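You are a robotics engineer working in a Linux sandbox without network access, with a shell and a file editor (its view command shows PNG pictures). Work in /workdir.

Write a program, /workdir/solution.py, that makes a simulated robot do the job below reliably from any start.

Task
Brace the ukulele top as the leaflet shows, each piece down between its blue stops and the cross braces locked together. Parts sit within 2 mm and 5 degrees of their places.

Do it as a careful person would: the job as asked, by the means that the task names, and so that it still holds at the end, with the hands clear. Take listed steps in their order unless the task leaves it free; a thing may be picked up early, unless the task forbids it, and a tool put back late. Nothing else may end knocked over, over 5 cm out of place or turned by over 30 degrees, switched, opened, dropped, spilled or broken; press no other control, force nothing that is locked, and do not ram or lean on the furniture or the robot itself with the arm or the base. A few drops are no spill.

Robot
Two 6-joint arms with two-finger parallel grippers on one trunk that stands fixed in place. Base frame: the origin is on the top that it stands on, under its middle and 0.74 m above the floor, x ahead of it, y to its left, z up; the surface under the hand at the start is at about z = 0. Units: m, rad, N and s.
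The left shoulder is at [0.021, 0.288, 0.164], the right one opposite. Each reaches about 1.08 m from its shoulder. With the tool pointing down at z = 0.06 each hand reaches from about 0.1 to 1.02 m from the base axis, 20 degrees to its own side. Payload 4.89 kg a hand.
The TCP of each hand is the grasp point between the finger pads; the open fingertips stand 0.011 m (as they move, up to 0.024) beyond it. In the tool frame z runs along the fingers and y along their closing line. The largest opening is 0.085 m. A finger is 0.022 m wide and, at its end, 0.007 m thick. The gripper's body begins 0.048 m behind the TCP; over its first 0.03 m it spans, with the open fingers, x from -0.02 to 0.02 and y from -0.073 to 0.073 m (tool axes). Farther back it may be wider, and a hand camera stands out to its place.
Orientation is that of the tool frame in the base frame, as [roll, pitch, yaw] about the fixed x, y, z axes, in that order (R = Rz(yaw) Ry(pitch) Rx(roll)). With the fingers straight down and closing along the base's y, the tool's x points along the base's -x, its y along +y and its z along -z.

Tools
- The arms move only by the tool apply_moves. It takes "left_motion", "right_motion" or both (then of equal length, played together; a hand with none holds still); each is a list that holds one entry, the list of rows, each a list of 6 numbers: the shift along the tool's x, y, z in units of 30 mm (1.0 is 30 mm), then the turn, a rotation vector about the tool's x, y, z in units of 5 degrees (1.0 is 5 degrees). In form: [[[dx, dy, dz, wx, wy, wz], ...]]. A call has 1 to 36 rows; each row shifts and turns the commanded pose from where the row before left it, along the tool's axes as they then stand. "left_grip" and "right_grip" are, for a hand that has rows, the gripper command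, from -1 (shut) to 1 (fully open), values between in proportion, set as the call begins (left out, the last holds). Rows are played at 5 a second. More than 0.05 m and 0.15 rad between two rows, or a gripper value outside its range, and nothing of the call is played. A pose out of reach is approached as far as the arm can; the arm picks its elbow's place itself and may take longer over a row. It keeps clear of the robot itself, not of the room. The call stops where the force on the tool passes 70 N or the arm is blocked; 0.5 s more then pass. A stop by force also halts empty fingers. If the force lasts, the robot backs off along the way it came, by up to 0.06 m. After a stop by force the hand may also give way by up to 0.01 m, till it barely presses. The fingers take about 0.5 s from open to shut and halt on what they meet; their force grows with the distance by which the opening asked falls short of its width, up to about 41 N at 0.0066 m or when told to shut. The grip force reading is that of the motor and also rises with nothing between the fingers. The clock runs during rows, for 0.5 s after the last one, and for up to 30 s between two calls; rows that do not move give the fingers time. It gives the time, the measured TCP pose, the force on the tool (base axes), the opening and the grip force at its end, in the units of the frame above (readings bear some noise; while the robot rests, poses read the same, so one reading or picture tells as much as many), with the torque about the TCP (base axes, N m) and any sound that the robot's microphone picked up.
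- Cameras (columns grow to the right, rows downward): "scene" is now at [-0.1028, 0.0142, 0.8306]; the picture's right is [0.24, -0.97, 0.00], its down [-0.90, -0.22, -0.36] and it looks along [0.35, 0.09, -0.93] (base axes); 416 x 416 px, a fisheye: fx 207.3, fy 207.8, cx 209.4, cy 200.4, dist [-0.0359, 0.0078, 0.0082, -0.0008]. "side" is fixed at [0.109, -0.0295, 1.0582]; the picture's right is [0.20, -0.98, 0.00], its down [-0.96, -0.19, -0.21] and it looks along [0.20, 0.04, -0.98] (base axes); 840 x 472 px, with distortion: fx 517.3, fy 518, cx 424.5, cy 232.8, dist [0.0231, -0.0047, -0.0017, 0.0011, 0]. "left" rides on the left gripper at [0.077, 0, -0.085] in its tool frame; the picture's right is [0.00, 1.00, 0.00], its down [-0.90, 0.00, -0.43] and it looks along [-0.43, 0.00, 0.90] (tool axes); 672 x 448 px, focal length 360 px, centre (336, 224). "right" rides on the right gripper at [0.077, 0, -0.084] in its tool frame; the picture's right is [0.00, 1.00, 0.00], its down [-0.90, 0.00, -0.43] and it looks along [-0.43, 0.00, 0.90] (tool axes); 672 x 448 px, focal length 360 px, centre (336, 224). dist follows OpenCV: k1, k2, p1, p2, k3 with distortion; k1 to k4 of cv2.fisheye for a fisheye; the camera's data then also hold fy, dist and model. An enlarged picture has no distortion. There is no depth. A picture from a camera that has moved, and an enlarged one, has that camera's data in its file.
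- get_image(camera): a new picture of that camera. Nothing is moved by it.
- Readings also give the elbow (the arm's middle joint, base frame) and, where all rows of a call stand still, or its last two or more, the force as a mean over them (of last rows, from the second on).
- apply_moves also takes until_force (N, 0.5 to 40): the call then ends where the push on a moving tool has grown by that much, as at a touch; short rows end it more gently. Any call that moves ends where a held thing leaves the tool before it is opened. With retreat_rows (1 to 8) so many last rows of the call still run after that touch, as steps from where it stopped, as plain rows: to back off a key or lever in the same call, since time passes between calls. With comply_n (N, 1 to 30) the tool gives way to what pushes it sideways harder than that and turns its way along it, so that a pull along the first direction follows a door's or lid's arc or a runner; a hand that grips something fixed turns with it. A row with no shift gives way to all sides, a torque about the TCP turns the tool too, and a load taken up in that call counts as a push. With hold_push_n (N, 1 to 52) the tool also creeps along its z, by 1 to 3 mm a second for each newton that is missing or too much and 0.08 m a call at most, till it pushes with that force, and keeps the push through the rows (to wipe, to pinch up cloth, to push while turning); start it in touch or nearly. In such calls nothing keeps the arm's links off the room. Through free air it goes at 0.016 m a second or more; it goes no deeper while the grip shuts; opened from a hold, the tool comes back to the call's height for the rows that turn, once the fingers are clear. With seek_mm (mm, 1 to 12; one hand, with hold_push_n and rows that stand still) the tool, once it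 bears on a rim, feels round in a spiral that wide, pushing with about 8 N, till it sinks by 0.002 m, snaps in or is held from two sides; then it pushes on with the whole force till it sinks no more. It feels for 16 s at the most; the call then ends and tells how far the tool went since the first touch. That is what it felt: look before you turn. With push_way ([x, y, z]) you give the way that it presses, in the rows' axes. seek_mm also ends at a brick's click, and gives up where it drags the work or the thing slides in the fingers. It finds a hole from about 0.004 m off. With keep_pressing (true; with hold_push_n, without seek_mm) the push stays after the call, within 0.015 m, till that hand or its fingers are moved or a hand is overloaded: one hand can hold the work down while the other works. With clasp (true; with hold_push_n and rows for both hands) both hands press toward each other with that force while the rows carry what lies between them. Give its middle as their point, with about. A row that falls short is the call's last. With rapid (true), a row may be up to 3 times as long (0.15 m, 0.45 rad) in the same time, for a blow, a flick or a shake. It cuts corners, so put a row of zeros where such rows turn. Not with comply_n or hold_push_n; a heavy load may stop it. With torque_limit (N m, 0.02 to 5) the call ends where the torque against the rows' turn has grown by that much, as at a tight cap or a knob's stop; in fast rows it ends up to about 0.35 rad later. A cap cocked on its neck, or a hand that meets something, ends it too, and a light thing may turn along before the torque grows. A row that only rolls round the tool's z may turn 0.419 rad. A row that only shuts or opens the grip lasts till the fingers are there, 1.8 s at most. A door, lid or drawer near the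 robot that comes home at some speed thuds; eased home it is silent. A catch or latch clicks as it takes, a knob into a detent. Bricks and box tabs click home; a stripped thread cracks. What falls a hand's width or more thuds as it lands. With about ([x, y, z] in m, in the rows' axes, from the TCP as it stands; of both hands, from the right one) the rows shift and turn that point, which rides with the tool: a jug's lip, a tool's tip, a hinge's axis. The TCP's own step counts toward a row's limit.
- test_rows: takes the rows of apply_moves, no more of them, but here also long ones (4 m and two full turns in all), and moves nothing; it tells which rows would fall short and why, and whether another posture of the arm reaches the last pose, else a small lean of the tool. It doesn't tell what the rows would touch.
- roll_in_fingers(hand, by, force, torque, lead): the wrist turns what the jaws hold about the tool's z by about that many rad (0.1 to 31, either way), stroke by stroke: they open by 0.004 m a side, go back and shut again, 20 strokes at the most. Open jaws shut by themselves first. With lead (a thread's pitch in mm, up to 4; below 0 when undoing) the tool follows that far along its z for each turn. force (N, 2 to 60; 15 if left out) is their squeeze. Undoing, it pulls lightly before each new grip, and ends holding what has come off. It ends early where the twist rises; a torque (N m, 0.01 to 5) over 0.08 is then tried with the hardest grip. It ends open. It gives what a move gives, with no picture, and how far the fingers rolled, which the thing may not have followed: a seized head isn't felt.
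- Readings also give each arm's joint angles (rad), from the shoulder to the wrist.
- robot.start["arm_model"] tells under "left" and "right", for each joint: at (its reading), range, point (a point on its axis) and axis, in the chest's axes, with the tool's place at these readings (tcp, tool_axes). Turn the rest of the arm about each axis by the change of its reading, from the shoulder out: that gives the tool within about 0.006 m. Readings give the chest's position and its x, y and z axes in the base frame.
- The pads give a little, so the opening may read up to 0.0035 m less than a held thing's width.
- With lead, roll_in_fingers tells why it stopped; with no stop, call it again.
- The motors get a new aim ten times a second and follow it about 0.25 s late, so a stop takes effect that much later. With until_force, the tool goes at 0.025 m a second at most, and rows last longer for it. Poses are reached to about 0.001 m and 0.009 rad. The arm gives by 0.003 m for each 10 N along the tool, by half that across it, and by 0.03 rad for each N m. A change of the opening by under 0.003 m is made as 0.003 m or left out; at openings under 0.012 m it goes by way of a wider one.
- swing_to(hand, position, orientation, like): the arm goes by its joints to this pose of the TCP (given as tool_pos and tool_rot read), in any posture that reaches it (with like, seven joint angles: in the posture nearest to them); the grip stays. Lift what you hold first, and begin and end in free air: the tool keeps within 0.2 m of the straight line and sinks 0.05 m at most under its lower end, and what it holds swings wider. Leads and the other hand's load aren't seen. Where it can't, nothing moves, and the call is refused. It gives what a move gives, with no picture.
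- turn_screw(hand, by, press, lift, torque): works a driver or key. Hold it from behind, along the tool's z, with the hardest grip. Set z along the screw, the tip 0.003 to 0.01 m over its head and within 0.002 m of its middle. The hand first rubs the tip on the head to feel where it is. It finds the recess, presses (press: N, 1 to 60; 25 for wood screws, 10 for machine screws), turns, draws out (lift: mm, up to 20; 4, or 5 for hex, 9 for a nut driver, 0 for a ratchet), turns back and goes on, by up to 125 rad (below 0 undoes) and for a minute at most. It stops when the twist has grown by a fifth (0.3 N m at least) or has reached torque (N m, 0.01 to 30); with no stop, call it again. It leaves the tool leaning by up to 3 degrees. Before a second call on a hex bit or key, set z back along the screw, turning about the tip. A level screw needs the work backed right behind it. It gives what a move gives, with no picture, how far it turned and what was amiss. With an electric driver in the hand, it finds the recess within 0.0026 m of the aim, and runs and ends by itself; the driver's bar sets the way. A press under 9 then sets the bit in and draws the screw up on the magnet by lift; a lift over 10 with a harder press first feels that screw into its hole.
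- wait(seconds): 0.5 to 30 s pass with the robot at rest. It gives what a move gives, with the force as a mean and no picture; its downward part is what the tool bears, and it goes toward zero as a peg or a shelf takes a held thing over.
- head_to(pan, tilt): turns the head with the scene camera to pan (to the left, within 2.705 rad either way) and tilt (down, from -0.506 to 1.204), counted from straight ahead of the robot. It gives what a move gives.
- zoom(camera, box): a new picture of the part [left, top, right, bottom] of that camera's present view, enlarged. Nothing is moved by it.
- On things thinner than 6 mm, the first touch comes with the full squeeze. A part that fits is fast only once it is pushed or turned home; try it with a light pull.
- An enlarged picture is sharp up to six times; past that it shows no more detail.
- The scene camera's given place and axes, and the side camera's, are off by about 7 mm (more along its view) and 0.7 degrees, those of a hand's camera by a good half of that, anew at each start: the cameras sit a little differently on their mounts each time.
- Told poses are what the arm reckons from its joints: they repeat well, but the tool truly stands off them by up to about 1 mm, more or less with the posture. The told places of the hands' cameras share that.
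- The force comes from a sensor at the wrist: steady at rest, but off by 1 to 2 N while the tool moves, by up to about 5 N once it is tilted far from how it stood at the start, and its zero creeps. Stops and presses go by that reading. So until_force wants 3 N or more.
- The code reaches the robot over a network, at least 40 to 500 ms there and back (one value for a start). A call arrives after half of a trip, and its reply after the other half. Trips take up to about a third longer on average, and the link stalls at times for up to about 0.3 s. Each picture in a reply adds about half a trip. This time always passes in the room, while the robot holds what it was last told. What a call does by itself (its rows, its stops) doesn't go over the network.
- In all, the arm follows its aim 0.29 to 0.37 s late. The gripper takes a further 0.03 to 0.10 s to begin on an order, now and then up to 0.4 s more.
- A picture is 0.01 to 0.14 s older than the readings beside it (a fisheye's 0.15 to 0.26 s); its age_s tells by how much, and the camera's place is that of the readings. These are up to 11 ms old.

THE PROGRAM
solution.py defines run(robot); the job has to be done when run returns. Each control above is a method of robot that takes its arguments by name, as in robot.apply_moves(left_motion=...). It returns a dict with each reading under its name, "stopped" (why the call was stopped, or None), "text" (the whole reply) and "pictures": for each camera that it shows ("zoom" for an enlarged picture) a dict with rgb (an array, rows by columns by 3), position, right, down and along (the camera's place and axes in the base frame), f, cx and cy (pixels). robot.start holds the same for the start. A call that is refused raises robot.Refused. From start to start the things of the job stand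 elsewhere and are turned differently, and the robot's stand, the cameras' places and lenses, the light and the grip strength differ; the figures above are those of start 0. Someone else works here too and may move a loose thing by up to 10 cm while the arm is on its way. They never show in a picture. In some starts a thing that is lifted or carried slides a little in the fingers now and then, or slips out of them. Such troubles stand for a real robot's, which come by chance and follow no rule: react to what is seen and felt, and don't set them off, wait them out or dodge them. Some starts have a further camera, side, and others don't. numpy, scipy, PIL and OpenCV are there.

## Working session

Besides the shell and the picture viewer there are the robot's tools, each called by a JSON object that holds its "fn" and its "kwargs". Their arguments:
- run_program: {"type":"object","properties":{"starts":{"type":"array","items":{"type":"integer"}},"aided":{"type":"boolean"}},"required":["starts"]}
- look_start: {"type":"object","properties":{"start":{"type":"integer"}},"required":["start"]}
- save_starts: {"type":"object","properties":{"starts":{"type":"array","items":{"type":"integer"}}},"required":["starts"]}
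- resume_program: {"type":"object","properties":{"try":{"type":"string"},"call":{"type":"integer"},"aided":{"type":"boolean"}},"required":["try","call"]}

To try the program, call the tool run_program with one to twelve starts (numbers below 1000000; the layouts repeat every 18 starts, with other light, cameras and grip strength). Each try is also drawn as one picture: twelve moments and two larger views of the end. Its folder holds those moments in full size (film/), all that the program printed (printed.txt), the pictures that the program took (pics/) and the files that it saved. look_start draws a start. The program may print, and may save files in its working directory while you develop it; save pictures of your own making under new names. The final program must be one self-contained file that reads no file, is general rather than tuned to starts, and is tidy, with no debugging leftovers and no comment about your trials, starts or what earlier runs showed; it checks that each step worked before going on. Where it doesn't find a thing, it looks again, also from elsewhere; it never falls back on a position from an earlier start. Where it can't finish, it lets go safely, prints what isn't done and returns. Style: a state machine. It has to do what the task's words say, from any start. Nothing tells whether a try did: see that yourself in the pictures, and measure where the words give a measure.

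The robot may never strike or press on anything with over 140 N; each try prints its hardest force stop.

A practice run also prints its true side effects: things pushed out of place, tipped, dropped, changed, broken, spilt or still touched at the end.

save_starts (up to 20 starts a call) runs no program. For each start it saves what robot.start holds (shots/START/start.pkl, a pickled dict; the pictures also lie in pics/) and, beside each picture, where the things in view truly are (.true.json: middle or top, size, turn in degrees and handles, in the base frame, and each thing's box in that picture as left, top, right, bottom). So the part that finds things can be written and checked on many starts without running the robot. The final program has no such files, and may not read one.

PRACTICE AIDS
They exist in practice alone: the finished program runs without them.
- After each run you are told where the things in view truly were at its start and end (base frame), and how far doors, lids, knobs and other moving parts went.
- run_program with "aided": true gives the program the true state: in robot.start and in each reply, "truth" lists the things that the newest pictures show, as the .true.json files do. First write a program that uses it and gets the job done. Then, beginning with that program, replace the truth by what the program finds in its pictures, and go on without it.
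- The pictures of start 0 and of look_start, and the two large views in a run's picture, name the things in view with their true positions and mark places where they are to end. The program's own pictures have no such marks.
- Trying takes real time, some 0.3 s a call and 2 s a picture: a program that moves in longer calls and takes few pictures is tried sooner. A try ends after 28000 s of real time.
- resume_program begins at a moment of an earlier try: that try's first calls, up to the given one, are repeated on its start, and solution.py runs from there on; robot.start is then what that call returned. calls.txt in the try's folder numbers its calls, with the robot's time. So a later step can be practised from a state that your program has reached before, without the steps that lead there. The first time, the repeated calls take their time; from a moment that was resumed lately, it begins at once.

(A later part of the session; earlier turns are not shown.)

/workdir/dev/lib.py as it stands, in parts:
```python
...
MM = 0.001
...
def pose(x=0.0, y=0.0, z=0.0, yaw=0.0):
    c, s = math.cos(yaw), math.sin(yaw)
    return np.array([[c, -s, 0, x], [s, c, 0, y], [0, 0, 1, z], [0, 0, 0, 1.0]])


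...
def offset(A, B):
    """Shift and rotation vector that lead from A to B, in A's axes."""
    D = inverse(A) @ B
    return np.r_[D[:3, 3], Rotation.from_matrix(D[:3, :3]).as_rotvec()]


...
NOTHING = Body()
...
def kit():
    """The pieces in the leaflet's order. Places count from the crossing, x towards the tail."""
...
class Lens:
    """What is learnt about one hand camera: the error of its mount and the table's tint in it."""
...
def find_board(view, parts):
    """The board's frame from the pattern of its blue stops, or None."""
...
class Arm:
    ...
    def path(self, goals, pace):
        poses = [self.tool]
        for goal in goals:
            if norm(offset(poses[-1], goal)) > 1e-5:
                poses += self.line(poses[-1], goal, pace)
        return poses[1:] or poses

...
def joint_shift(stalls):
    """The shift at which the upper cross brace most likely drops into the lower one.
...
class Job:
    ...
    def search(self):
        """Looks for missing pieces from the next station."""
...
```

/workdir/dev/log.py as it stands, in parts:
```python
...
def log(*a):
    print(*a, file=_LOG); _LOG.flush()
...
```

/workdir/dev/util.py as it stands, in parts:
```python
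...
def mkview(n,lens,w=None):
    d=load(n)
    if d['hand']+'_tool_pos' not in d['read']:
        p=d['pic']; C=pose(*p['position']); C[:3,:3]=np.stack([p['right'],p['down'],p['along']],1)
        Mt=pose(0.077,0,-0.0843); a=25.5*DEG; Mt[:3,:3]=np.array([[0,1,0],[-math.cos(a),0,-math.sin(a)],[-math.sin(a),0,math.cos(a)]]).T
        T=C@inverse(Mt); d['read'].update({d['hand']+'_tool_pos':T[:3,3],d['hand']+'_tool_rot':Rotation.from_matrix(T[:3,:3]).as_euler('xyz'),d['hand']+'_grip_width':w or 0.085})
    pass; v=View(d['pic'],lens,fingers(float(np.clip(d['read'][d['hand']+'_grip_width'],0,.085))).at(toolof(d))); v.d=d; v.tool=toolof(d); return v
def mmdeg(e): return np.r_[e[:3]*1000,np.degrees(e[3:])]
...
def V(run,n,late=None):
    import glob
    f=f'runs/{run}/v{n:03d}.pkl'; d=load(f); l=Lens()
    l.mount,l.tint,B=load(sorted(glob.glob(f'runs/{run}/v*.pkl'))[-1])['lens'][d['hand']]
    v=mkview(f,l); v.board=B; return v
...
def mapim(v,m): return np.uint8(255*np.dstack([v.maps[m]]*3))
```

```bash
cd /workdir && grep -H 'FORCE ' runs/026_*/log.txt; sed -n '/== seat upper/,/== check upper/p' runs/026_start115/log.txt | grep -E 'touch|pushed|goal|==|!!|fit' | cut -c1-150 | head -90
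```

```text
== seat upper cross brace t313 call136 cpu28
    fit spruce [0.6 1.3 0.9 0.1 -0.1 0.0] 1.00
    fit spruce [0.3 0.0 -0.3 0.0 0.4 -0.1] 1.00
    fit stop [-0.1 -0.2 -0.1 0.0 0.0 -0.0] 0.99
   goal [340.0 -12.0 48.3 -135.1]^180 held [1.3 1.3 0.3 0.2 0.3 -0.3]
   touch upper cross brace True [-0.1 0.1 6.7] yaw 0.1
    fit spruce [0.0 -0.3 0.3 0.0 -0.2 0.0] 1.00
    fit spruce [0.0 0.1 -0.9 0.1 -0.3 -0.1] 1.00
    fit stop [0.2 -0.3 0.1 0.0 0.0 -0.0] 1.00
   goal [339.7 -12.1 47.4 -135.1]^180 held [1.5 1.1 -0.3 0.2 -0.2 -0.3]
   touch upper cross brace True [-0.3 0.5 7.4] yaw -0.3
    fit spruce [0.1 0.0 0.5 0.1 -0.2 0.1] 1.00
    fit spruce [-0.2 -0.0 -0.8 0.1 -0.3 -0.1] 1.00
    fit stop [0.0 -0.2 0.2 0.0 0.0 -0.0] 0.99
   goal [339.6 -12.1 46.7 -135.1]^180 held [1.5 1.1 -0.5 0.4 -0.8 -0.3]
   touch upper cross brace True [0.0 -0.0 8.0] yaw 0.2
    fit spruce [0.3 0.0 0.3 0.0 -0.1 0.0] 1.00
    fit spruce [-0.1 0.0 -0.5 0.0 -0.1 -0.1] 1.00
    fit stop [-0.0 -0.3 0.4 0.0 0.0 -0.0] 0.99
   goal [339.7 -11.9 46.3 -135.1]^180 held [1.8 1.2 -0.8 0.4 -1.0 -0.3]
   touch upper cross brace True [0.1 -0.3 8.2] yaw 0.2
    fit spruce [-0.1 0.2 0.2 0.0 -0.1 0.1] 1.00
    fit spruce [0.0 0.0 -0.1 0.0 0.3 -0.1] 1.00
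    fit stop [0.0 -0.2 0.4 0.0 0.0 -0.0] 0.99
   goal [339.9 -12.1 46.5 -135.1]^180 held [1.7 1.5 -0.7 0.5 -0.8 -0.3]
   touch upper cross brace True [-0.5 0.2 7.5] yaw -0.3
    fit spruce [0.1 -0.1 0.8 0.0 -0.2 0.1] 1.00
    fit spruce [-0.1 0.0 -0.3 0.1 -0.0 -0.0] 1.00
    fit stop [-0.2 -0.1 0.0 0.0 0.0 0.0] 0.99
   goal [339.9 -11.9 46.8 -135.0]^180 held [1.8 1.4 -0.3 0.6 -1.1 -0.2]
   touch upper cross brace True [0.1 0.1 7.5] yaw 0.1
    fit spruce [0.3 -0.2 0.4 -0.0 -0.1 0.0] 1.00
    fit spruce [-0.0 -0.0 -0.0 0.0 0.3 -0.0] 1.00
    fit stop [0.1 -0.2 -0.0 0.0 0.0 -0.0] 0.99
   goal [339.8 -11.8 47.3 -135.1]^180 held [2.0 1.2 0.1 0.6 -0.9 -0.2]
   touch upper cross brace True [0.3 0.5 7.0] yaw 0.2
    fit spruce [-0.3 -0.0 -0.0 0.0 -0.2 0.1] 1.00
    fit spruce [-0.1 0.0 -0.6 0.0 -0.1 -0.0] 1.00
    fit stop [0.1 -0.1 0.1 0.0 0.0 -0.0] 0.99
   goal [339.6 -12.0 46.5 -135.0]^180 held [1.7 1.2 -0.5 0.7 -1.2 -0.2]
   touch upper cross brace True [-0.1 0.1 15.9] yaw 0.1
    fit spruce [0.2 0.1 -0.0 0.0 0.0 0.0] 1.00
    fit spruce [-0.1 0.0 -0.3 0.1 -0.4 -0.1] 1.00
    fit stop [0.0 -0.0 0.3 0.0 0.0 -0.0] 0.99
   goal [339.7 -12.1 45.9 -135.0]^180 held [1.9 1.3 -0.8 0.8 -1.6 -0.2]
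   touch upper cross brace True [0.3 0.5 7.8] yaw 0.1
    fit spruce [0.1 -0.1 0.7 0.0 -0.2 0.1] 1.00
    fit spruce [-0.1 0.0 -0.4 0.1 -0.2 -0.0] 1.00
    fit stop [-0.1 0.0 0.3 0.0 0.0 -0.0] 0.99
   goal [339.7 -12.0 45.9 -135.0]^180 held [2.0 1.2 -0.4 0.9 -2.0 -0.1]
   touch upper cross brace True [0.2 -0.6 15.7] yaw 0.1
    fit spruce [0.2 -0.2 0.2 -0.0 -0.1 0.0] 1.00
    fit spruce [-0.0 -0.0 -0.3 0.1 -0.1 0.0] 1.00
    fit stop [0.2 -0.2 0.3 0.0 -0.0 -0.0] 0.99
   goal [339.4 -11.9 45.6 -134.9]^180 held [2.2 1.0 -0.6 0.9 -2.3 -0.1]
   touch upper cross brace True [-0.4 0.3 15.7] yaw 0.1
    fit spruce [0.1 0.5 0.6 0.1 -0.1 -0.1] 1.00
    fit spruce [0.0 -0.1 -0.5 0.0 -0.1 -0.0] 1.00
    fit stop [-0.2 -0.2 0.1 0.0 0.0 -0.0] 1.00
   goal [339.7 -11.7 45.5 -135.0]^180 held [2.5 1.5 -0.5 1.0 -2.5 -0.2]
   touch upper cross brace True [0.5 0.1 16.2] yaw 0.1
!! SETBACK upper cross brace seat it does not go down between its stops
== recover upper cross brace t476 call231 cpu33
== set_aside upper cross brace t476 call231 cpu33
== study upper cross brace t489 call236 cpu34
== decide upper cross brace t511 call244 cpu35
== pick upper cross brace t511 call244 cpu35
    fit spruce [-1.1 -1.3 0.0 0.0 0.0 0.0] 1.00
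    fit spruce [-0.2 0.7 0.0 0.0 -0.0 -0.1] 1.00
== seat upper cross brace t526 call251 cpu36
    fit spruce [-0.4 0.6 -1.3 0.1 0.3 -0.0] 1.00
    fit spruce [0.4 -0.2 2.7 -0.0 -0.3 -0.1] 1.00
    fit stop [0.1 -0.3 -0.1 0.0 0.0 -0.0] 0.99
   goal [338.7 -13.1 50.2 -135.1]^180 held [-0.1 1.1 2.5 0.1 -0.1 -0.2]
   touch upper cross brace True [-1.0 0.4 -0.5] yaw 0.1
   pushed upper cross brace [-1.0 0.4 -0.6] yaw 0.1
== check upper cross brace t560 call267 cpu36
```

```bash
cd /workdir && for d in runs/019* runs/02[0-6]*; do echo -n "$(basename $d | sed s/_start/-/): "; grep -E 'touch upper|pushed upper|SETBACK upper' $d/log.txt | sed -e 's/.*SETBACK.*/X/; s/ *touch upper cross brace True //; s/ *pushed upper cross brace /P/; s/ yaw.*//' | tr '\n' ' '; echo; done
```

```text
019-0: X [-0.4 0.2 -1.2] P[-0.4 0.2 -1.3] 
019-2: [-0.1 0.2 -0.2] P[0.3 0.2 -0.1] 
019-4: 
019-5: [-0.5 0.7 0.2] P[0.0 0.4 0.0] 
019-6: [-0.6 0.1 5.7] [0.4 0.5 7.8] [0.2 -0.5 2.1] P[0.4 -0.3 -0.9] 
019-7: [-0.7 0.2 7.2] [-0.0 -0.1 0.3] P[-0.0 -0.2 0.2] 
020-10: X [0.0 0.1 3.1] P[-0.5 0.5 1.4] 
020-11: [0.2 0.6 8.2] [0.0 -0.0 5.6] [0.1 -0.8 17.2] [-0.7 0.7 17.4] [0.7 -0.1 9.6] [1.5 0.6 9.4] [-1.2 0.5 17.3] [1.0 -0.4 18.1] X [-0.8 -0.3 7.6] [0.1 -0.3 8.0] [-0.0 -0.5 8.4] [-0.2 0.0 1.0] P[-0.1 0.1 0.7] 
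020-12: X [-0.6 -0.1 11.4] [0.4 -0.1 9.4] [-0.6 0.1 8.1] [-0.4 -0.2 -0.4] P[0.3 0.1 -3.3] 
020-13: [0.2 0.3 8.0] [0.0 -0.3 4.7] P[-0.7 0.1 0.8] 
020-14: [-0.4 0.4 3.9] P[-0.3 0.7 -0.6] 
020-15: 
020-16: 
020-17: [0.8 -0.2 -0.2] P[0.9 -0.2 -0.2] 
020-8: [-0.3 -0.1 -0.8] P[0.6 0.1 -0.6] 
020-9: [0.0 0.1 0.2] P[0.2 -0.1 -0.2] 
021-15: 
022-15: 
023-1: 
023-15: 
023-16: 
023-3: 
024-1: X [-0.7 -0.3 15.3] [-0.0 0.6 0.8] P[0.1 0.6 0.7] 
024-15: X [-0.3 -0.6 1.5] P[-0.8 -0.5 1.0] 
024-16: X [-0.6 0.0 4.6] P[-0.0 0.2 0.1] 
024-3: X [-0.1 -0.5 7.0] [-0.0 0.3 6.5] [0.0 0.5 6.0] [0.9 0.5 14.3] [1.2 -0.1 5.8] [0.4 -0.1 5.2] [0.1 -0.5 1.8] P[0.4 -0.1 -2.5] 
025-1: X [0.2 0.3 -0.3] P[0.3 0.3 -0.7] 
025-16: X [-1.0 0.3 0.2] P[-0.6 0.0 0.0] 
025-3: X X [0.2 0.4 -0.5] P[0.2 0.4 -0.5] 
026-108: [-0.7 0.0 6.5] [-0.7 -0.6 2.8] P[-0.3 -0.8 -1.4] 
026-109: [-0.2 -0.3 -0.3] P[0.1 -0.3 -0.4] 
026-110: [-0.7 0.9 8.4] [-1.2 -0.2 8.3] [-0.7 0.3 8.8] [-0.4 -0.1 4.8] P[-0.1 -0.4 1.4] 
026-111: [-0.2 0.1 4.1] P[0.4 -0.5 0.1] 
026-112: [-0.6 -0.2 3.6] P[-0.2 -0.3 2.5] 
026-113: [-0.6 -0.2 4.2] P[0.3 0.3 -0.3] 
026-114: [0.1 0.1 -0.1] P[0.6 -0.1 -0.2] 
026-115: [-0.1 0.1 6.7] [-0.3 0.5 7.4] [0.0 -0.0 8.0] [0.1 -0.3 8.2] [-0.5 0.2 7.5] [0.1 0.1 7.5] [0.3 0.5 7.0] [-0.1 0.1 15.9] [0.3 0.5 7.8] [0.2 -0.6 15.7] [-0.4 0.3 15.7] [0.5 0.1 16.2] X [-1.0 0.4 -0.5] P[-1.0 0.4 -0.6] 
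026-116: [-0.1 -0.4 7.0] [-0.4 0.5 8.6] [-0.3 0.2 0.6] P[0.2 0.1 0.5] 
```

```bash
cd /workdir && python3 - <<'E'
import sys; sys.path.insert(0,'dev')
from util import *
import re,glob
for d in ['026_start115','026_start110','024_start3','026_start116','026_start108']:
    st=[]
    print(d)
    for l in open(f'runs/{d}/log.txt'):
        if 'SETBACK upper' in l: st=[]; print('  X')
        m=re.search(r'touch upper cross brace True \[(.*)\]',l)
        if m:
            v=np.array(m.group(1).split(),float)
            print('  aim',joint_shift(st)*1000,'got',v)
            if v[2]>6.6: st.append((v[:2]*MM,v[2]*MM))
E
sed -n '/== seat upper/,/SETBACK upper/p' runs/026_start115/log.txt | grep -v 'fit\|pic' | cut -c1-150 | sed -n 8,36p
```

```text
026_start115
  aim [0. 0.] got [-0.1  0.1  6.7]
  aim [0. 0.] got [-0.3  0.5  7.4]
  aim [ 0.  -0.2] got [ 0. -0.  8.]
  aim [ 0.  -0.4] got [ 0.1 -0.3  8.2]
  aim [-0.2 -0.4] got [-0.5  0.2  7.5]
  aim [0.4 0.2] got [0.1 0.1 7.5]
  aim [0.6 0.2] got [0.3 0.5 7. ]
  aim [ 0.  -0.6] got [-0.1  0.1 15.9]
  aim [ 0.  -0.6] got [0.3 0.5 7.8]
  aim [ 0.2 -0.6] got [ 0.2 -0.6 15.7]
  aim [0.8 0.2] got [-0.4  0.3 15.7]
  aim [0.8 0. ] got [ 0.5  0.1 16.2]
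  X
  aim [0. 0.] got [-1.   0.4 -0.5]
026_start110
  aim [0. 0.] got [-0.7  0.9  8.4]
  aim [-0.2  0. ] got [-1.2 -0.2  8.3]
  aim [-0.2  0. ] got [-0.7  0.3  8.8]
  aim [-0.2  0. ] got [-0.4 -0.1  4.8]
024_start3
  X
  aim [0. 0.] got [-0.1 -0.5  7. ]
  aim [0.  0.2] got [-0.   0.3  6.5]
  aim [0.  0.2] got [0.  0.5 6. ]
  aim [0.  0.2] got [ 0.9  0.5 14.3]
  aim [-0.2 -0.2] got [ 1.2 -0.1  5.8]
  aim [-0.2 -0.2] got [ 0.4 -0.1  5.2]
  aim [-0.2 -0.2] got [ 0.1 -0.5  1.8]
026_start116
  aim [0. 0.] got [-0.1 -0.4  7. ]
  aim [0.  0.2] got [-0.4  0.5  8.6]
  aim [0.  0.2] got [-0.3  0.2  0.6]
026_start108
  aim [0. 0.] got [-0.7  0.   6.5]
  aim [0. 0.] got [-0.7 -0.6  2.8]
   touch upper cross brace True [-0.1 0.1 6.7] yaw 0.1
  #146 t334 r [339.7 -12.2 82.3 -134.9] e[0.4 0.2 0.0 0.0 0.0 0.0] F[0.1 0.0 -0.4] M[-0.2 0.5 0.1] w8.0 g28 
   goal [339.7 -12.1 47.4 -135.1]^180 held [1.5 1.1 -0.3 0.2 -0.2 -0.3]
  #150 t337 r [340.0 -12.1 69.6 -135.4] e[-0.4 -0.2 -0.2 0.3 0.1 0.3] F[0.1 0.1 0.2] M[0.0 0.4 0.4] w8.0 g28 
  #151 t339 r [338.8 -12.0 69.6 -135.4] e[0.4 0.3 -0.0 -0.3 0.3 -0.0] F[0.1 0.2 -0.1] M[0.0 0.4 0.5] w8.0 g28 
  #152 t342 r [339.9 -11.9 69.7 -135.4] e[-0.3 -0.2 -0.1 -0.0 0.0 -0.0] F[0.1 0.1 -0.1] M[-0.1 0.3 0.3] w8.0 g28 
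  #153 t345 r [339.8 -12.0 70.0 -135.4] e[-0.1 -0.2 -0.3 0.0 0.0 0.0] F[0.1 0.1 0.2] M[-0.1 0.3 0.7] w8.0 g28 
  #154 t348 r [340.1 -12.0 54.9 -135.4] e[-0.1 -0.2 -14.5 0.0 -0.3 0.0] F[0.3 0.1 0.1] M[0.1 0.4 0.6] w8.0 g28 row 14 (right hand): the force on the t
   touch upper cross brace True [-0.3 0.5 7.4] yaw -0.3
  #155 t351 r [339.2 -12.0 81.3 -135.4] e[0.6 0.6 0.1 0.0 0.0 0.0] F[0.1 0.1 -0.4] M[-0.1 0.4 0.2] w8.0 g28 
   goal [339.6 -12.1 46.7 -135.1]^180 held [1.5 1.1 -0.5 0.4 -0.8 -0.3]
  #159 t353 r [339.9 -11.7 68.9 -134.9] e[-0.5 -0.2 -0.2 0.0 0.1 -0.2] F[-0.1 0.0 0.2] M[0.2 -0.1 0.3] w8.0 g28 
  #160 t356 r [339.9 -12.0 68.8 -134.9] e[-0.2 -0.3 0.1 0.0 0.0 -0.0] F[0.2 0.3 -0.1] M[-0.3 0.5 0.4] w8.0 g28 
  #161 t359 r [339.7 -12.1 54.8 -134.9] e[0.2 0.1 -15.1 0.0 -0.0 -0.0] F[0.2 -0.3 0.9] M[0.3 0.5 0.3] w8.0 g28 row 13 (right hand): the force on the t
   touch upper cross brace True [0.0 -0.0 8.0] yaw 0.2
  #162 t362 r [339.4 -12.0 80.5 -134.9] e[0.1 0.3 0.2 0.0 -0.0 -0.0] F[0.4 -0.2 -0.7] M[0.0 0.7 0.0] w8.0 g28 
   goal [339.7 -11.9 46.3 -135.1]^180 held [1.8 1.2 -0.8 0.4 -1.0 -0.3]
  #166 t365 r [339.5 -11.9 68.5 -134.9] e[0.1 -0.3 -0.2 0.0 0.1 -0.2] F[0.2 0.0 -0.2] M[-0.1 0.5 0.4] w8.0 g28 
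  #167 t368 r [339.5 -11.8 54.6 -134.9] e[-0.0 0.1 -15.3 -0.0 0.0 0.0] F[0.0 -0.3 0.6] M[0.5 0.0 0.3] w8.0 g28 row 12 (right hand): the force on the t
   touch upper cross brace True [0.1 -0.3 8.2] yaw 0.2
  #168 t371 r [339.6 -12.0 80.2 -134.9] e[0.1 -0.2 0.1 -0.0 0.0 0.0] F[0.0 0.2 -0.5] M[-0.2 0.3 0.2] w8.0 g28 
   goal [339.9 -12.1 46.5 -135.1]^180 held [1.7 1.5 -0.7 0.5 -0.8 -0.3]
  #172 t373 r [339.5 -12.4 68.5 -135.4] e[0.1 0.3 0.0 -0.0 0.1 0.3] F[0.2 0.1 -0.1] M[-0.2 0.4 0.3] w8.0 g28 
  #173 t377 r [340.2 -11.8 53.9 -135.4] e[-0.9 -0.1 -14.4 0.1 -0.2 -0.0] F[0.0 0.0 0.1] M[0.0 0.3 0.3] w8.0 g28 row 15 (right hand): the force on the 
   touch upper cross brace True [-0.5 0.2 7.5] yaw -0.3
  #174 t380 r [339.6 -12.6 80.2 -135.4] e[1.0 -0.1 0.3 0.0 0.0 0.0] F[-0.2 -0.3 -0.8] M[0.5 -0.1 0.1] w8.0 g27 
   goal [339.9 -11.9 46.8 -135.0]^180 held [1.8 1.4 -0.3 0.6 -1.1 -0.2]
  #178 t382 r [339.7 -12.5 69.6 -134.9] e[0.2 -0.1 -0.8 -0.0 -0.1 -0.1] F[0.4 -0.3 0.0] M[0.6 0.9 0.4] w8.0 g28 
  #179 t386 r [339.9 -12.1 54.2 -134.9] e[-0.5 0.1 -14.4 0.0 0.0 0.0] F[-0.2 0.0 0.3] M[-0.1 -0.1 0.4] w8.0 g28 row 14 (right hand): the force on the 
```

```bash
cd /workdir && for r in 110 116; do echo "#### $r"; sed -n '/== pick neck/,/== check neck/p' runs/026_start$r/log.txt | cut -c1-170 | head -34; done
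```

```text
#### 110
== pick neck block t630 call298 cpu57
  #300 t638 l [286.2 436.0 139.4 -21.7] e[-0.6 -0.9 1.4 0.4 0.1 -0.1] F[0.6 0.4 1.1] M[-0.8 0.6 0.2] w56.8 g0 
  #301 pic v074 left
    fit mahogany [1.7 0.3 -0.2 0.0 0.0 1.4] 1.00
  #302 t640 l [278.7 440.8 103.9 -20.4] e[0.0 -0.4 -0.3 -0.3 -0.0 -0.0] F[0.2 -0.1 0.8] M[-0.1 0.0 0.1] w56.8 g0 
  #303 t643 l [266.3 445.2 52.6 -20.3] e[-0.0 -0.2 0.6 0.1 -0.4 -0.1] F[-0.1 0.1 1.0] M[-0.2 -0.4 0.0] w56.8 g0 
  #304 t645 l [266.2 445.1 52.9 -20.3] e[-0.1 0.1 -0.3 0.2 0.4 0.1] F[0.3 0.0 2.3] M[-0.8 0.5 0.1] w44.1 g40 
  #305 pic v075 left
    fit mahogany [-0.3 -0.2 0.5 0.0 -0.1 -0.6] 1.00
== set_aside neck block t645 call305 cpu58
  #307 t653 l [457.8 475.6 70.8 -178.2] e[-0.1 -1.0 1.0 -0.0 0.1 0.1] F[-0.5 0.3 0.1] M[-0.4 -0.5 -0.2] w44.1 g40 
  #308 t656 l [457.5 476.5 52.8 -178.2] e[-1.3 -0.1 -4.8 -0.0 0.1 0.1] F[0.1 0.9 1.0] M[-1.0 0.1 -0.2] w44.1 g40 row 13 (left hand): the force on the tool changed
  #309 t658 l [457.5 476.5 52.8 -178.2] e[0.0 0.0 0.0 0.0 0.0 0.0] F[0.1 0.7 0.4] M[-0.9 0.2 -0.2] w52.8 g0 
  #310 t660 l [440.4 475.8 120.6 -178.2] e[-0.1 0.1 0.1 0.0 0.0 0.0] F[-0.3 0.5 0.3] M[-0.6 -0.2 -0.3] w52.8 g0 
== study neck block t660 call310 cpu59
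  #312 t665 l [346.2 655.2 329.9 -157.7] e[-0.4 -0.3 0.1 -0.1 0.1 0.2] F[-0.1 -0.1 0.6] M[0.1 -0.1 0.0] w52.8 g0 
  #313 pic v076 left
  #315 t670 l [507.9 267.7 330.8 -157.2] e[-1.6 -0.2 -0.8 0.2 0.3 -0.3] F[-1.0 0.4 0.4] M[-0.7 -1.2 -0.1] w52.8 g0 
  #316 pic v077 left
   measure neck block ([463.0 479.7 -0.3 -87.7]^0 1.00)
== decide neck block t670 call316 cpu60
   plan (0.52 left [0.0 0.0 53.3 0.0]^180 28.00 left [0.0 0.0 53.3 0.0]^180 None [-144.0 0.0 0.0 -90.0]^0)
== pick neck block t670 call316 cpu60
  #318 t677 l [464.5 480.9 143.6 -87.7] e[-1.1 -1.7 -0.6 0.4 -0.1 -0.0] F[-0.2 0.2 0.6] M[-0.4 -0.2 0.1] w39.5 g0 
  #319 pic v078 left
    fit mahogany [2.8 -0.3 -0.1 0.0 0.0 0.1] 1.00
  #320 t679 l [462.4 476.7 104.9 -87.7] e[0.2 0.3 -0.1 -0.2 0.1 0.1] F[-0.5 0.4 0.4] M[-0.6 -0.6 0.0] w39.5 g0 
  #321 t683 l [462.6 477.0 53.1 -87.7] e[-0.1 0.1 -0.3 -0.2 0.1 0.1] F[-0.2 0.4 0.7] M[-0.5 -0.2 0.1] w39.5 g0 
  #322 t684 l [462.6 477.0 53.3 -87.7] e[0.0 0.0 -0.2 -0.0 -0.1 -0.0] F[-0.8 0.6 1.1] M[-0.6 -1.1 0.0] w27.9 g40 
  #323 pic v079 left
    fit mahogany [-0.6 -0.2 0.6 0.0 0.0 -0.3] 1.00
== seat neck block t684 call323 cpu61
  #325 t690 l [316.0 259.9 98.6 -179.4] e[-0.6 -0.8 1.8 -0.0 -0.1 -0.3] F[-0.4 -0.1 0.0] M[0.2 -0.4 -0.1] w27.9 g40 
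  #326 pic v080 left
#### 116
== pick neck block t776 call370 cpu69
  #373 t789 l [222.3 224.6 142.8 115.1] e[0.1 -0.6 -0.6 -0.0 -0.0 -0.4] F[0.2 -0.1 -0.1] M[0.3 0.3 -0.1] w40.0 g0 
  #374 pic v090 left
    fit mahogany [-1.7 -0.1 -0.1 -0.0 0.0 0.0] 1.00
  #375 t790 l [219.5 232.2 104.8 114.6] e[0.1 -0.1 0.6 -0.1 -0.1 0.1] F[0.2 0.0 0.0] M[0.0 0.5 0.0] w40.0 g0 
  #376 t794 l [214.8 243.5 54.6 114.5] e[-0.4 0.4 0.3 0.4 0.0 0.2] F[-0.3 -0.6 -0.4] M[0.9 -0.3 -0.2] w40.0 g0 
  #377 t795 l [214.8 243.4 54.7 114.5] e[-0.1 -0.0 -0.1 0.0 0.0 0.0] F[0.2 -0.6 0.0] M[0.9 0.4 -0.1] w27.9 g39 
  #378 pic v091 left
    fit mahogany [-0.5 0.0 0.5 -0.0 -0.0 -0.1] 1.00
== set_aside neck block t795 call378 cpu69
  #380 t800 l [307.9 357.7 73.7 137.3] e[0.7 0.3 0.2 -0.6 0.2 -0.0] F[-0.3 -0.4 -0.4] M[0.5 -0.4 -0.5] w27.9 g39 
  #381 t804 l [308.2 357.0 54.6 137.1] e[1.3 -0.0 -4.8 0.0 -0.1 0.2] F[0.1 -0.6 0.8] M[0.9 0.4 -0.4] w27.9 g39 row 14 (left hand): the force on the tool changed
  #382 t805 l [308.2 357.0 54.6 137.6] e[0.0 0.0 0.0 0.1 0.1 -0.5] F[0.0 -0.3 -0.1] M[0.6 0.3 -0.2] w35.6 g0 
  #383 t808 l [321.1 345.8 122.8 137.6] e[0.3 0.3 -0.3 0.0 0.0 0.0] F[-0.7 -0.6 -0.9] M[1.0 -0.6 -0.7] w35.6 g0 
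== study neck block t808 call383 cpu70
  #385 t812 l [185.7 183.9 330.8 157.0] e[0.6 1.0 -0.8 0.3 -0.2 0.2] F[0.1 0.8 -0.2] M[-1.1 0.4 -0.2] w35.6 g0 
  #386 pic v092 left
  #388 t816 l [347.9 570.2 330.1 157.5] e[0.3 -0.0 -0.1 -0.1 0.0 -0.2] F[-0.1 0.0 -0.2] M[0.0 -0.1 -0.2] w35.6 g0 
  #389 pic v093 left
   measure neck block ([305.5 361.0 -0.3 136.3]^0 1.00)
== decide neck block t816 call389 cpu71
   plan (1.03 left [-8.0 0.0 53.3 0.0]^180 28.00 left [-8.0 0.0 53.3 0.0]^180 None [-144.0 0.0 0.0 -90.0]^0)
== pick neck block t816 call389 cpu72
  #391 t822 l [310.3 355.5 143.0 136.1] e[0.7 -0.7 0.0 0.2 -0.1 0.2] F[0.1 0.2 0.8] M[-0.2 0.3 -0.1] w39.6 g0 
  #392 pic v094 left
    fit mahogany [1.2 1.2 -0.1 -0.0 0.0 0.9] 1.00
  #393 t824 l [309.0 356.0 105.3 137.0] e[0.8 -0.2 -0.4 -0.3 0.3 0.2] F[0.5 0.0 -0.1] M[0.1 0.8 0.0] w39.6 g0 
  #394 t827 l [310.1 355.7 52.4 137.5] e[-0.2 0.4 0.5 0.0 -0.1 -0.3] F[0.2 -0.4 -0.5] M[0.6 0.5 -0.1] w39.6 g0 
  #395 t829 l [310.1 355.7 52.5 137.5] e[-0.0 -0.0 -0.1 0.0 0.0 0.0] F[0.4 -0.5 -0.1] M[0.7 0.5 -0.1] w27.9 g40 
  #396 pic v095 left
    fit mahogany [-0.2 -0.0 1.0 -0.0 -0.1 0.1] 1.00
== seat neck block t829 call396 cpu72
  #398 t834 l [375.6 160.4 99.5 -180.0] e[0.5 -0.6 0.2 -0.1 0.1 0.1] F[-0.1 0.4 0.0] M[-0.6 0.1 -0.2] w27.9 g39 
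  #399 pic v096 left
```

```bash
cd /workdir && for r in 110 116; do echo "#### $r"; sed -n '/== seat neck/,/== check neck/p' runs/026_start$r/log.txt | cut -c1-150 | grep -v '^  #[0-9]* t' | head -24; done; python3 - <<'E'
import sys; sys.path.insert(0,'dev')
from util import *
a=V('026_start110',80); b=V('026_start116',96)
im=np.vstack([np.hstack([np.uint8(v.rgb[...,::-1]),mapim(v,'mahogany')]) for v in (a,b)])
cv2.imwrite('view/pl.png',im)
E
```

```text
#### 110
== seat neck block t684 call323 cpu61
  #326 pic v080 left
    fit mahogany [0.1 0.0 6.5 0.1 1.2 0.0] 0.14
!! SETBACK neck block seat it does not sit right in the fingers
== recover neck block t690 call326 cpu61
== set_aside neck block t690 call326 cpu61
== study neck block t703 call331 cpu62
  #334 pic v081 left
  #337 pic v082 left
   measure neck block ([340.0 459.1 -0.3 -133.0]^0 1.00)
== decide neck block t713 call337 cpu63
   plan (0.40 left [0.0 0.0 53.3 0.0]^180 28.00 left [0.0 0.0 53.3 0.0]^180 None [-144.0 0.0 0.0 -90.0]^0)
== pick neck block t713 call337 cpu64
  #340 pic v083 left
    fit mahogany [2.8 0.5 -0.1 0.0 0.0 -0.8] 1.00
  #344 pic v084 left
    fit mahogany [-0.6 -0.0 0.2 0.0 0.1 -0.3] 1.00
== seat neck block t727 call344 cpu64
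  #347 pic v085 left
    fit mahogany [-0.2 -0.3 0.4 -0.1 0.4 -0.3] 1.00
    fit stop [0.5 1.2 -0.4 0.0 -0.0 0.0] 1.00
   goal [317.0 260.4 74.7 179.9]^180 held [-0.6 -0.4 0.3 -0.1 0.5 -0.7]
   touch neck block True [0.5 0.4 1.8] yaw -0.0
   pushed neck block [0.6 0.4 -2.2] yaw -0.0
#### 116
== seat neck block t829 call396 cpu72
  #399 pic v096 left
    fit mahogany [-1.0 -0.4 2.2 -0.4 -1.1 -0.3] 0.14
!! SETBACK neck block seat it does not sit right in the fingers
== recover neck block t834 call399 cpu72
== set_aside neck block t834 call399 cpu72
== study neck block t844 call404 cpu73
  #407 pic v097 left
  #410 pic v098 left
   measure neck block ([466.2 319.6 -0.3 137.3]^0 1.00)
== decide neck block t854 call410 cpu74
   plan (0.39 left [0.0 0.0 53.3 0.0]^180 28.00 left [0.0 0.0 53.3 0.0]^180 None [-144.0 0.0 0.0 -90.0]^0)
== pick neck block t854 call410 cpu76
  #413 pic v099 left
    fit mahogany [0.7 0.9 -0.1 -0.0 0.0 -0.3] 1.00
  #417 pic v100 left
    fit mahogany [-0.8 0.1 0.9 0.0 -0.1 -0.2] 1.00
== seat neck block t868 call417 cpu76
  #420 pic v101 left
    fit mahogany [-0.0 0.2 0.5 0.0 -0.1 -0.1] 1.00
    fit stop [-0.1 -0.3 -0.1 0.0 -0.0 0.0] 1.00
   goal [366.8 160.7 75.0 179.8]^180 held [-0.8 0.3 0.9 0.0 -0.2 -0.3]
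   touch neck block True [0.4 0.1 -2.1] yaw 0.2
   pushed neck block [0.3 -0.0 -2.3] yaw 0.2
```

View /workdir/view/pl.png

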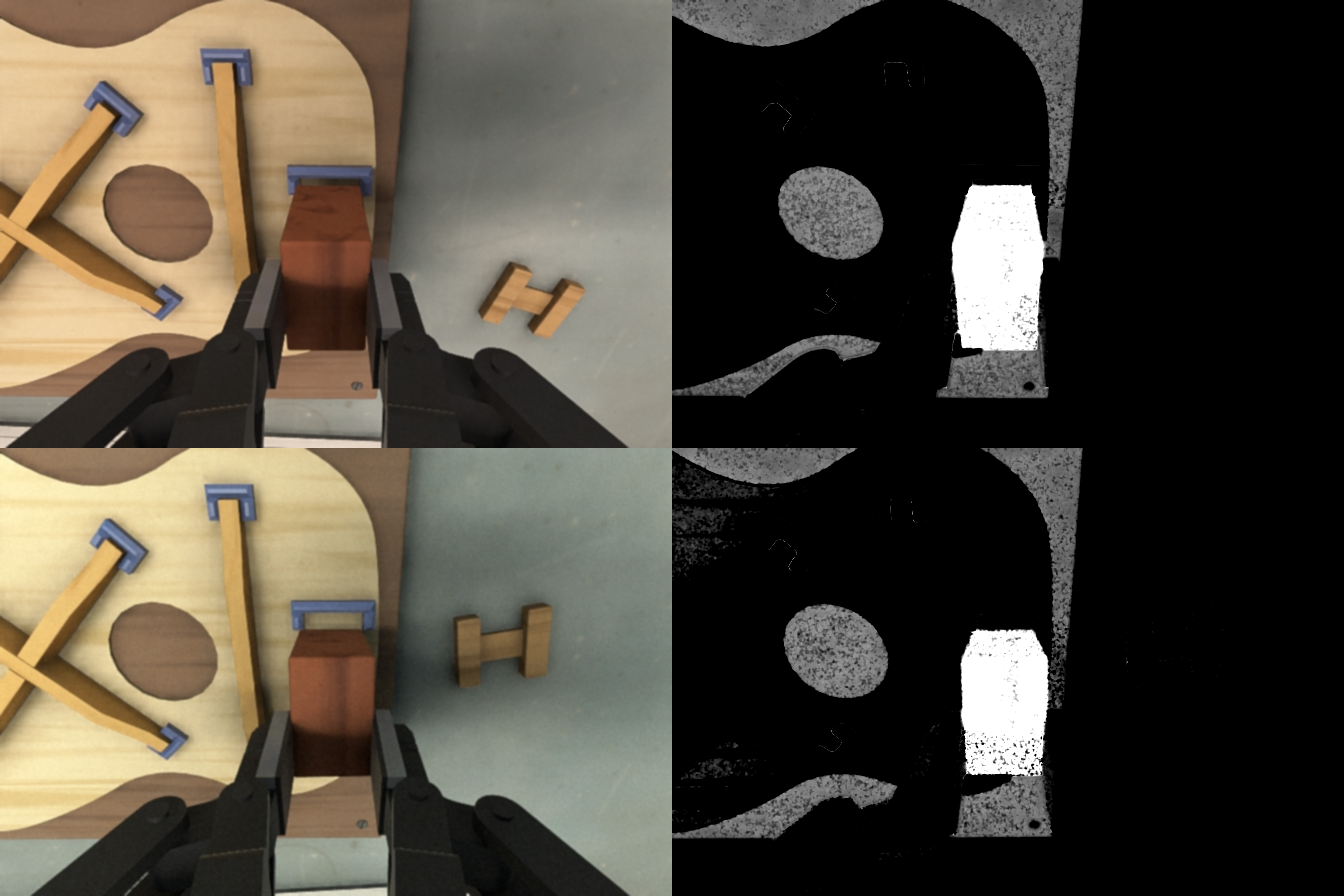

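```bash
cd /workdir && sed -n '/== decide neck/,/== check neck/p' runs/026_start109/log.txt | cut -c1-190 | head -24; echo; sed -n '1,/== study/p' runs/026_start113/log.txt | cut -c1-150 | grep -v '^  #[0-9]* t'
```

```text
== decide neck block t486 call208 cpu36
   plan (2.28 left [0.0 -8.0 51.6 -90.0]^180 44.00 left [0.0 -8.0 51.6 -90.0]^180 None [-144.0 0.0 0.0 -90.0]^0)
== pick neck block t486 call208 cpu37
  #210 t493 l [607.0 287.5 141.2 66.1] e[-0.1 -0.6 -0.1 0.0 -0.3 -0.0] F[0.0 -0.8 0.3] M[1.2 -0.4 0.2] w56.0 g0 
  #211 pic v048 left
    fit mahogany [2.5 0.7 -0.1 0.0 0.0 0.1] 1.00
  #212 t496 l [605.6 288.3 103.7 66.1] e[0.8 0.3 -0.7 0.1 0.2 0.1] F[0.0 -0.9 0.0] M[1.2 -0.3 0.1] w56.0 g0 
  #213 t498 l [605.2 287.3 71.6 66.1] e[-0.3 0.3 -20.6 -0.1 0.2 0.1] F[0.4 0.3 1.1] M[-0.5 -0.5 -0.3] w56.0 g0 row 10 (left hand): the force on the tool changed
!! SETBACK neck block pick the fingers met something
== recover neck block t498 call213 cpu37
  #214 t501 l [605.1 287.2 141.8 66.1] e[0.1 0.1 -0.2 0.2 -0.1 -0.1] F[-0.3 0.0 -0.3] M[0.0 -0.8 -0.2] w56.0 g0 
== search neck block t501 call214 cpu37
  #216 t508 l [561.5 280.7 360.4 180.0] e[0.3 0.3 -0.4 0.1 -0.2 0.0] F[0.0 0.4 0.3] M[-0.6 -0.1 -0.1] w56.0 g0 
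  #217 pic v049 left
   sight neck block [661.2 280.6 -0.0 153.8]^0
== study neck block t508 call217 cpu38
  #219 t512 l [481.8 164.7 330.4 134.2] e[0.3 0.3 -0.4 -0.0 0.1 -0.4] F[-0.2 -0.3 -0.3] M[0.6 -0.5 -0.2] w56.0 g0 
  #220 pic v050 left
  #222 t516 l [665.7 420.3 328.5 133.7] e[-2.2 -0.1 1.5 0.0 0.1 0.0] F[-0.3 -0.7 0.8] M[0.8 -0.6 -0.4] w56.0 g0 
  #223 pic v051 left
   measure neck block ([662.7 278.9 -0.3 153.2]^0 1.00)
== decide neck block t516 call223 cpu39
   plan (5.83 left [0.0 -13.3 53.6 -90.0]^166 44.00 left [0.0 -13.3 53.6 -90.0]^166 None None)
== pick neck block t516 call223 cpu40

== survey bridge plate t0 call0 cpu1
  #5 pic v001 right
  #8 pic v002 right
  #11 pic v003 right
  #14 pic v004 right
  #16 pic v005 right
    fit stop [0.3 0.3 -0.0 0.0 0.0 -0.1] 0.99
    fit stop [0.6 0.2 -0.0 0.0 0.1 -0.4] 1.00
   sight lower cross brace [313.8 -135.9 -0.0 2.4]^0
   sight upper cross brace [375.7 -240.5 -0.0 155.3]^0
   sight straight brace [536.8 -173.8 -0.0 56.9]^0
  #21 pic v006 left
  #24 pic v007 left
  #27 pic v008 left
  #29 pic v009 left
    fit stop [1.8 -7.8 0.0 0.0 -0.0 0.1] 0.41
    fit stop [-0.1 1.2 0.0 0.0 -0.0 0.1] 0.26
!! SETBACK bridge plate survey the stops are not plain to see
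== recover bridge plate t76 call29 cpu18
== survey bridge plate t80 call30 cpu18
  #33 pic v010 left
  #36 pic v011 left
  #39 pic v012 left
  #41 pic v013 left
    fit stop [-7.3 -1.0 -0.0 0.0 0.0 -0.1] 1.00
    fit stop [0.1 -0.2 -0.0 -0.0 0.1 0.2] 1.00
   sight bridge plate [390.1 312.9 9.0 105.8]^0
   sight end block [442.3 332.8 -0.0 90.8]^0
   sight neck block None
   sight neck block [117.1 155.4 -0.0 121.3]^0
== study bridge plate t103 call41 cpu22
```

```bash
cd /workdir && cat > dev/t11.py <<'E'
from util import *
import glob
parts=kit(); stops=sum((p.stops for p in parts),NOTHING)
for run in sys.argv[1:]:
    L=[l for l in open(f'runs/{run}/log.txt')]
    pics=[]; sets=[]
    for l in L:
        if ' pic v' in l: pics.append(int(l.split('pic v')[1][:3]))
        if 'fit stop' in l and pics: sets.append(pics); pics=[]
        if '== study' in l: break
    for s in sets:
        idx=[s[1],s[-2],s[-1]]
        fin=V(run,idx[0]); lens=Lens(); lens.tint=fin.lens.tint
        vs=[mkview(f'runs/{run}/v{n:03d}.pkl',lens) for n in idx]
        Bs=[find_board(v,parts) for v in vs]
        print(run,idx,'mount',mmdeg(offset(pose(),fin.lens.mount)),[None if B is None else mmdeg(offset(fin.board,B))[[0,1,5]].round(1).tolist() for B in Bs])
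E
python3 dev/t11.py $(cd runs; ls -d 026* 020*)
```

```text
020_start10 [2, 4, 5] mount [-0.97  1.69  1.59 -0.3  -0.1   0.36] [[-3.4, 0.6, 0.1], [3.7, -1.3, 0.3], [-1.0, -3.0, 0.3]]
020_start10 [7, 8, 9] mount [-2.2  -4.72 -0.56  0.06 -0.11 -0.27] [[-6.1, -3.7, -0.3], [5.6, 2.6, -0.2], [-2.9, 5.3, -0.3]]
020_start11 [2, 4, 5] mount [-0.13 -0.09 -3.1  -0.32 -0.01  0.21] [[-1.3, -0.4, 0.1], [1.4, 0.0, 0.2], [-0.1, -0.8, 0.3]]
020_start11 [7, 8, 9] mount [-1.24 -3.65  1.58 -0.11  0.09  0.09] [[-3.2, -0.3, -0.0], [3.3, 0.5, 0.1], [-1.5, 3.4, 0.1]]
020_start12 [2, 4, 5] mount [ 1.91 -1.43 -2.79 -0.45  0.04  0.3 ] [[-0.9, -3.2, 0.2], [0.6, 1.9, 0.3], [1.7, 0.1, 0.5]]
020_start12 [7, 8, 9] mount [-0.19 -0.28  2.36 -0.16 -0.07 -0.27] [[0.9, -1.5, 0.1], [0.0, 0.6, -0.2], [-1.4, -0.3, -0.2]]
020_start13 [2, 4, 5] mount [ 4.17  5.29  1.05 -0.33  0.28 -0.03] [[-7.7, -5.7, -0.3], [7.6, 4.7, -0.1], [5.0, -6.7, 0.1]]
020_start13 [7, 8, 9] mount [ 4.17  5.29  1.05 -0.33  0.28 -0.03] [[-7.4, -6.1, 0.2], [7.6, 5.4, -0.2], [5.3, -6.6, -0.0]]
020_start13 [11, 12, 13] mount [ 1.5  -1.02 -9.12 -0.17  0.23 -0.01] [[-2.0, 3.2, -0.1], [1.2, -2.0, 0.0], None]
020_start14 [2, 4, 5] mount [-1.61 -0.73 -1.27 -0.18  0.05  0.39] [[-0.3, 0.3, 0.3], [0.1, -1.2, 0.3], [-1.2, 0.1, 0.4]]
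020_start14 [7, 8, 9] mount [-2.65  1.21 -0.65  0.37  0.33 -0.16] [[-3.0, -0.6, -0.7], [1.1, 1.0, -0.1], [-1.4, 0.1, -0.3]]
020_start15 [2, 4, 5] mount [ 1.2   3.96 -0.83 -0.27 -0.19 -0.11] [[-5.4, 0.4, 0.2], [5.4, 0.0, 0.0], [-0.3, -4.7, -0.1]]
020_start15 [7, 8, 9] mount [-0.27 -2.32  0.13  0.37  0.11 -0.11] [[-6.5, 0.4, -0.1], [5.0, -0.3, -0.2], [0.3, 3.7, -0.2]]
020_start16 [2, 4, 5] mount [ 0.73  4.9  -0.74  0.15  0.35  0.1 ] [[-3.2, -3.7, -0.0], [4.1, 2.3, -0.2], [2.1, -4.4, 0.2]]
020_start16 [7, 8, 9] mount [ 0.61  1.07 -4.94  0.18  0.18 -0.12] [[-2.6, 1.7, -0.2], [0.2, -1.8, -0.1], [1.0, 0.3, -0.2]]
020_start17 [2, 4, 5] mount [-0.63 -0.89  2.61 -0.25 -0.07  0.05] [[-1.2, 0.6, 0.1], [0.5, -1.1, -0.0], [-1.8, -0.0, 0.2]]
020_start17 [7, 8, 9] mount [ -1.08  -0.6  -13.01  -0.34   0.24   0.06] [[-0.2, 0.3, -0.1], None, None]
020_start8 [2, 4, 5] mount [-3.12 -1.56 -2.23 -0.33  0.12  0.1 ] [[0.1, 1.9, 0.1], [-0.3, -2.5, -0.1], [-2.6, 0.7, 0.1]]
020_start8 [7, 8, 9] mount [ 1.02  0.93 -5.93  0.48  0.31  0.27] [[-4.6, 3.5, 0.0], [2.2, -2.8, 0.0], [2.1, 1.7, 0.2]]
020_start9 [2, 4, 5] mount [-0.09 -3.24  0.11 -0.38 -0.26  0.28] [[0.6, 0.9, 0.3], [-1.6, -1.4, 0.3], [-2.3, 1.9, 0.5]]
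020_start9 [7, 8, 9] mount [ 0.3   0.9   1.95 -0.52  0.43 -0.04] [[5.4, 3.2, -0.1], [-3.7, -2.3, -0.3], [0.9, -3.3, 0.2]]
026_start108 [2, 4, 5] mount [ 1.39  0.72 -1.59 -0.34  0.27  0.09] [[-2.2, -3.5, -0.1], [2.6, 2.9, -0.0], [2.2, -1.7, 0.2]]
026_start108 [7, 8, 9] mount [-2.36  1.28  9.84 -0.43 -0.13  0.05] [[5.5, -4.4, -0.1], [-3.1, 3.1, -0.0], None]
026_start109 [2, 4, 5] mount [-1.15 -0.22 -1.41  0.01 -0.29  0.47] [[0.7, 1.3, 0.5], [-0.5, -2.2, 0.5], [-2.7, 0.6, 0.7]]
026_start109 [7, 8, 9] mount [ 0.33 -1.07 -5.24  0.32  0.05  0.12] [[-4.5, 0.5, 0.0], [3.4, -0.8, 0.1], [0.6, 2.9, 0.2]]
026_start110 [2, 4, 5] mount [-1.9   1.45 -6.27  0.14  0.13 -0.33] [[1.8, 2.7, -0.4], [0.0, -1.6, -0.4], [-1.4, 0.0, -0.3]]
026_start110 [7, 8, 9] mount [ 2.32  1.8   1.32 -0.44  0.33 -0.49] [[5.3, 4.3, -0.6], [-4.3, -3.6, -0.7], [2.8, -3.9, -0.5]]
026_start111 [2, 4, 5] mount [ 0.57 -1.68 -2.28  0.05  0.4   0.22] [[2.7, -4.2, 0.0], [-2.3, 2.6, 0.1], [2.0, 2.4, 0.2]]
026_start111 [7, 8, 9] mount [ 1.76  2.92 -5.35  0.01  0.22 -0.07] [[1.6, 3.0, -0.2], [-2.2, -3.1, -0.2], [2.2, -2.2, 0.0]]
026_start112 [2, 4, 5] mount [-4.33  6.44  0.79 -0.17  0.    0.09] [[-7.6, 3.8, 0.1], [7.8, -4.3, 0.1], [-4.4, -7.4, 0.3]]
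026_start112 [7, 8, 9] mount [-5.29 -5.69 -5.42  0.02  0.01 -0.06] [[-8.0, -5.6, -0.0], [6.6, 5.0, 0.0], [-5.5, 6.6, -0.2]]
026_start113 [2, 4, 5] mount [-2.11 -0.86 -7.45 -0.41  0.15  0.52] [[-0.9, -0.6, 0.5], [0.6, -1.3, 0.4], None]
026_start113 [7, 8, 9] mount [ 4.35  2.84  2.12 -0.3   0.48 -0.16] [[5.4, 7.8, -0.3], [-4.7, -6.8, -0.4], [6.2, -4.1, -0.2]]
026_start113 [11, 12, 13] mount [ 4.35  2.84  2.12 -0.3   0.48 -0.16] [[5.5, 7.8, -0.3], [-5.0, -6.4, -0.4], [6.2, -4.3, -0.2]]
026_start114 [2, 4, 5] mount [-0.71 -0.21  0.27 -0.15 -0.49  0.12] [[-1.0, 3.7, 0.3], [0.2, -3.0, 0.3], [-4.0, -0.5, 0.4]]
026_start114 [7, 8, 9] mount [ 0.53 -3.07  1.23 -0.14 -0.3  -0.42] [[-3.1, -2.5, -0.3], [2.3, 1.2, -0.3], [-1.7, 2.5, -0.3]]
026_start115 [2, 4, 5] mount [ 3.31 -6.73 -0.61 -0.58  0.25  0.02] [[2.4, -5.3, -0.1], [-4.0, 4.5, -0.1], [3.5, 4.8, 0.3]]
026_start115 [7, 8, 9] mount [ 1.87  2.4   0.15  0.09  0.05 -0.06] [[-0.1, 1.8, -0.3], [-1.7, -1.8, -0.2], [1.8, -1.9, 0.2]]
026_start116 [2, 4, 5] mount [-4.21 -2.27 -4.62 -0.4   0.45 -0.07] [[0.3, 0.4, -0.3], [-0.6, -2.1, -0.2], [-2.8, 1.4, -0.2]]
026_start116 [7, 8, 9] mount [ 1.66  0.82 -2.97 -0.1   0.04  0.15] [[0.4, 2.2, -0.0], [-0.6, -1.8, 0.1], [1.4, -0.7, 0.3]]
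```

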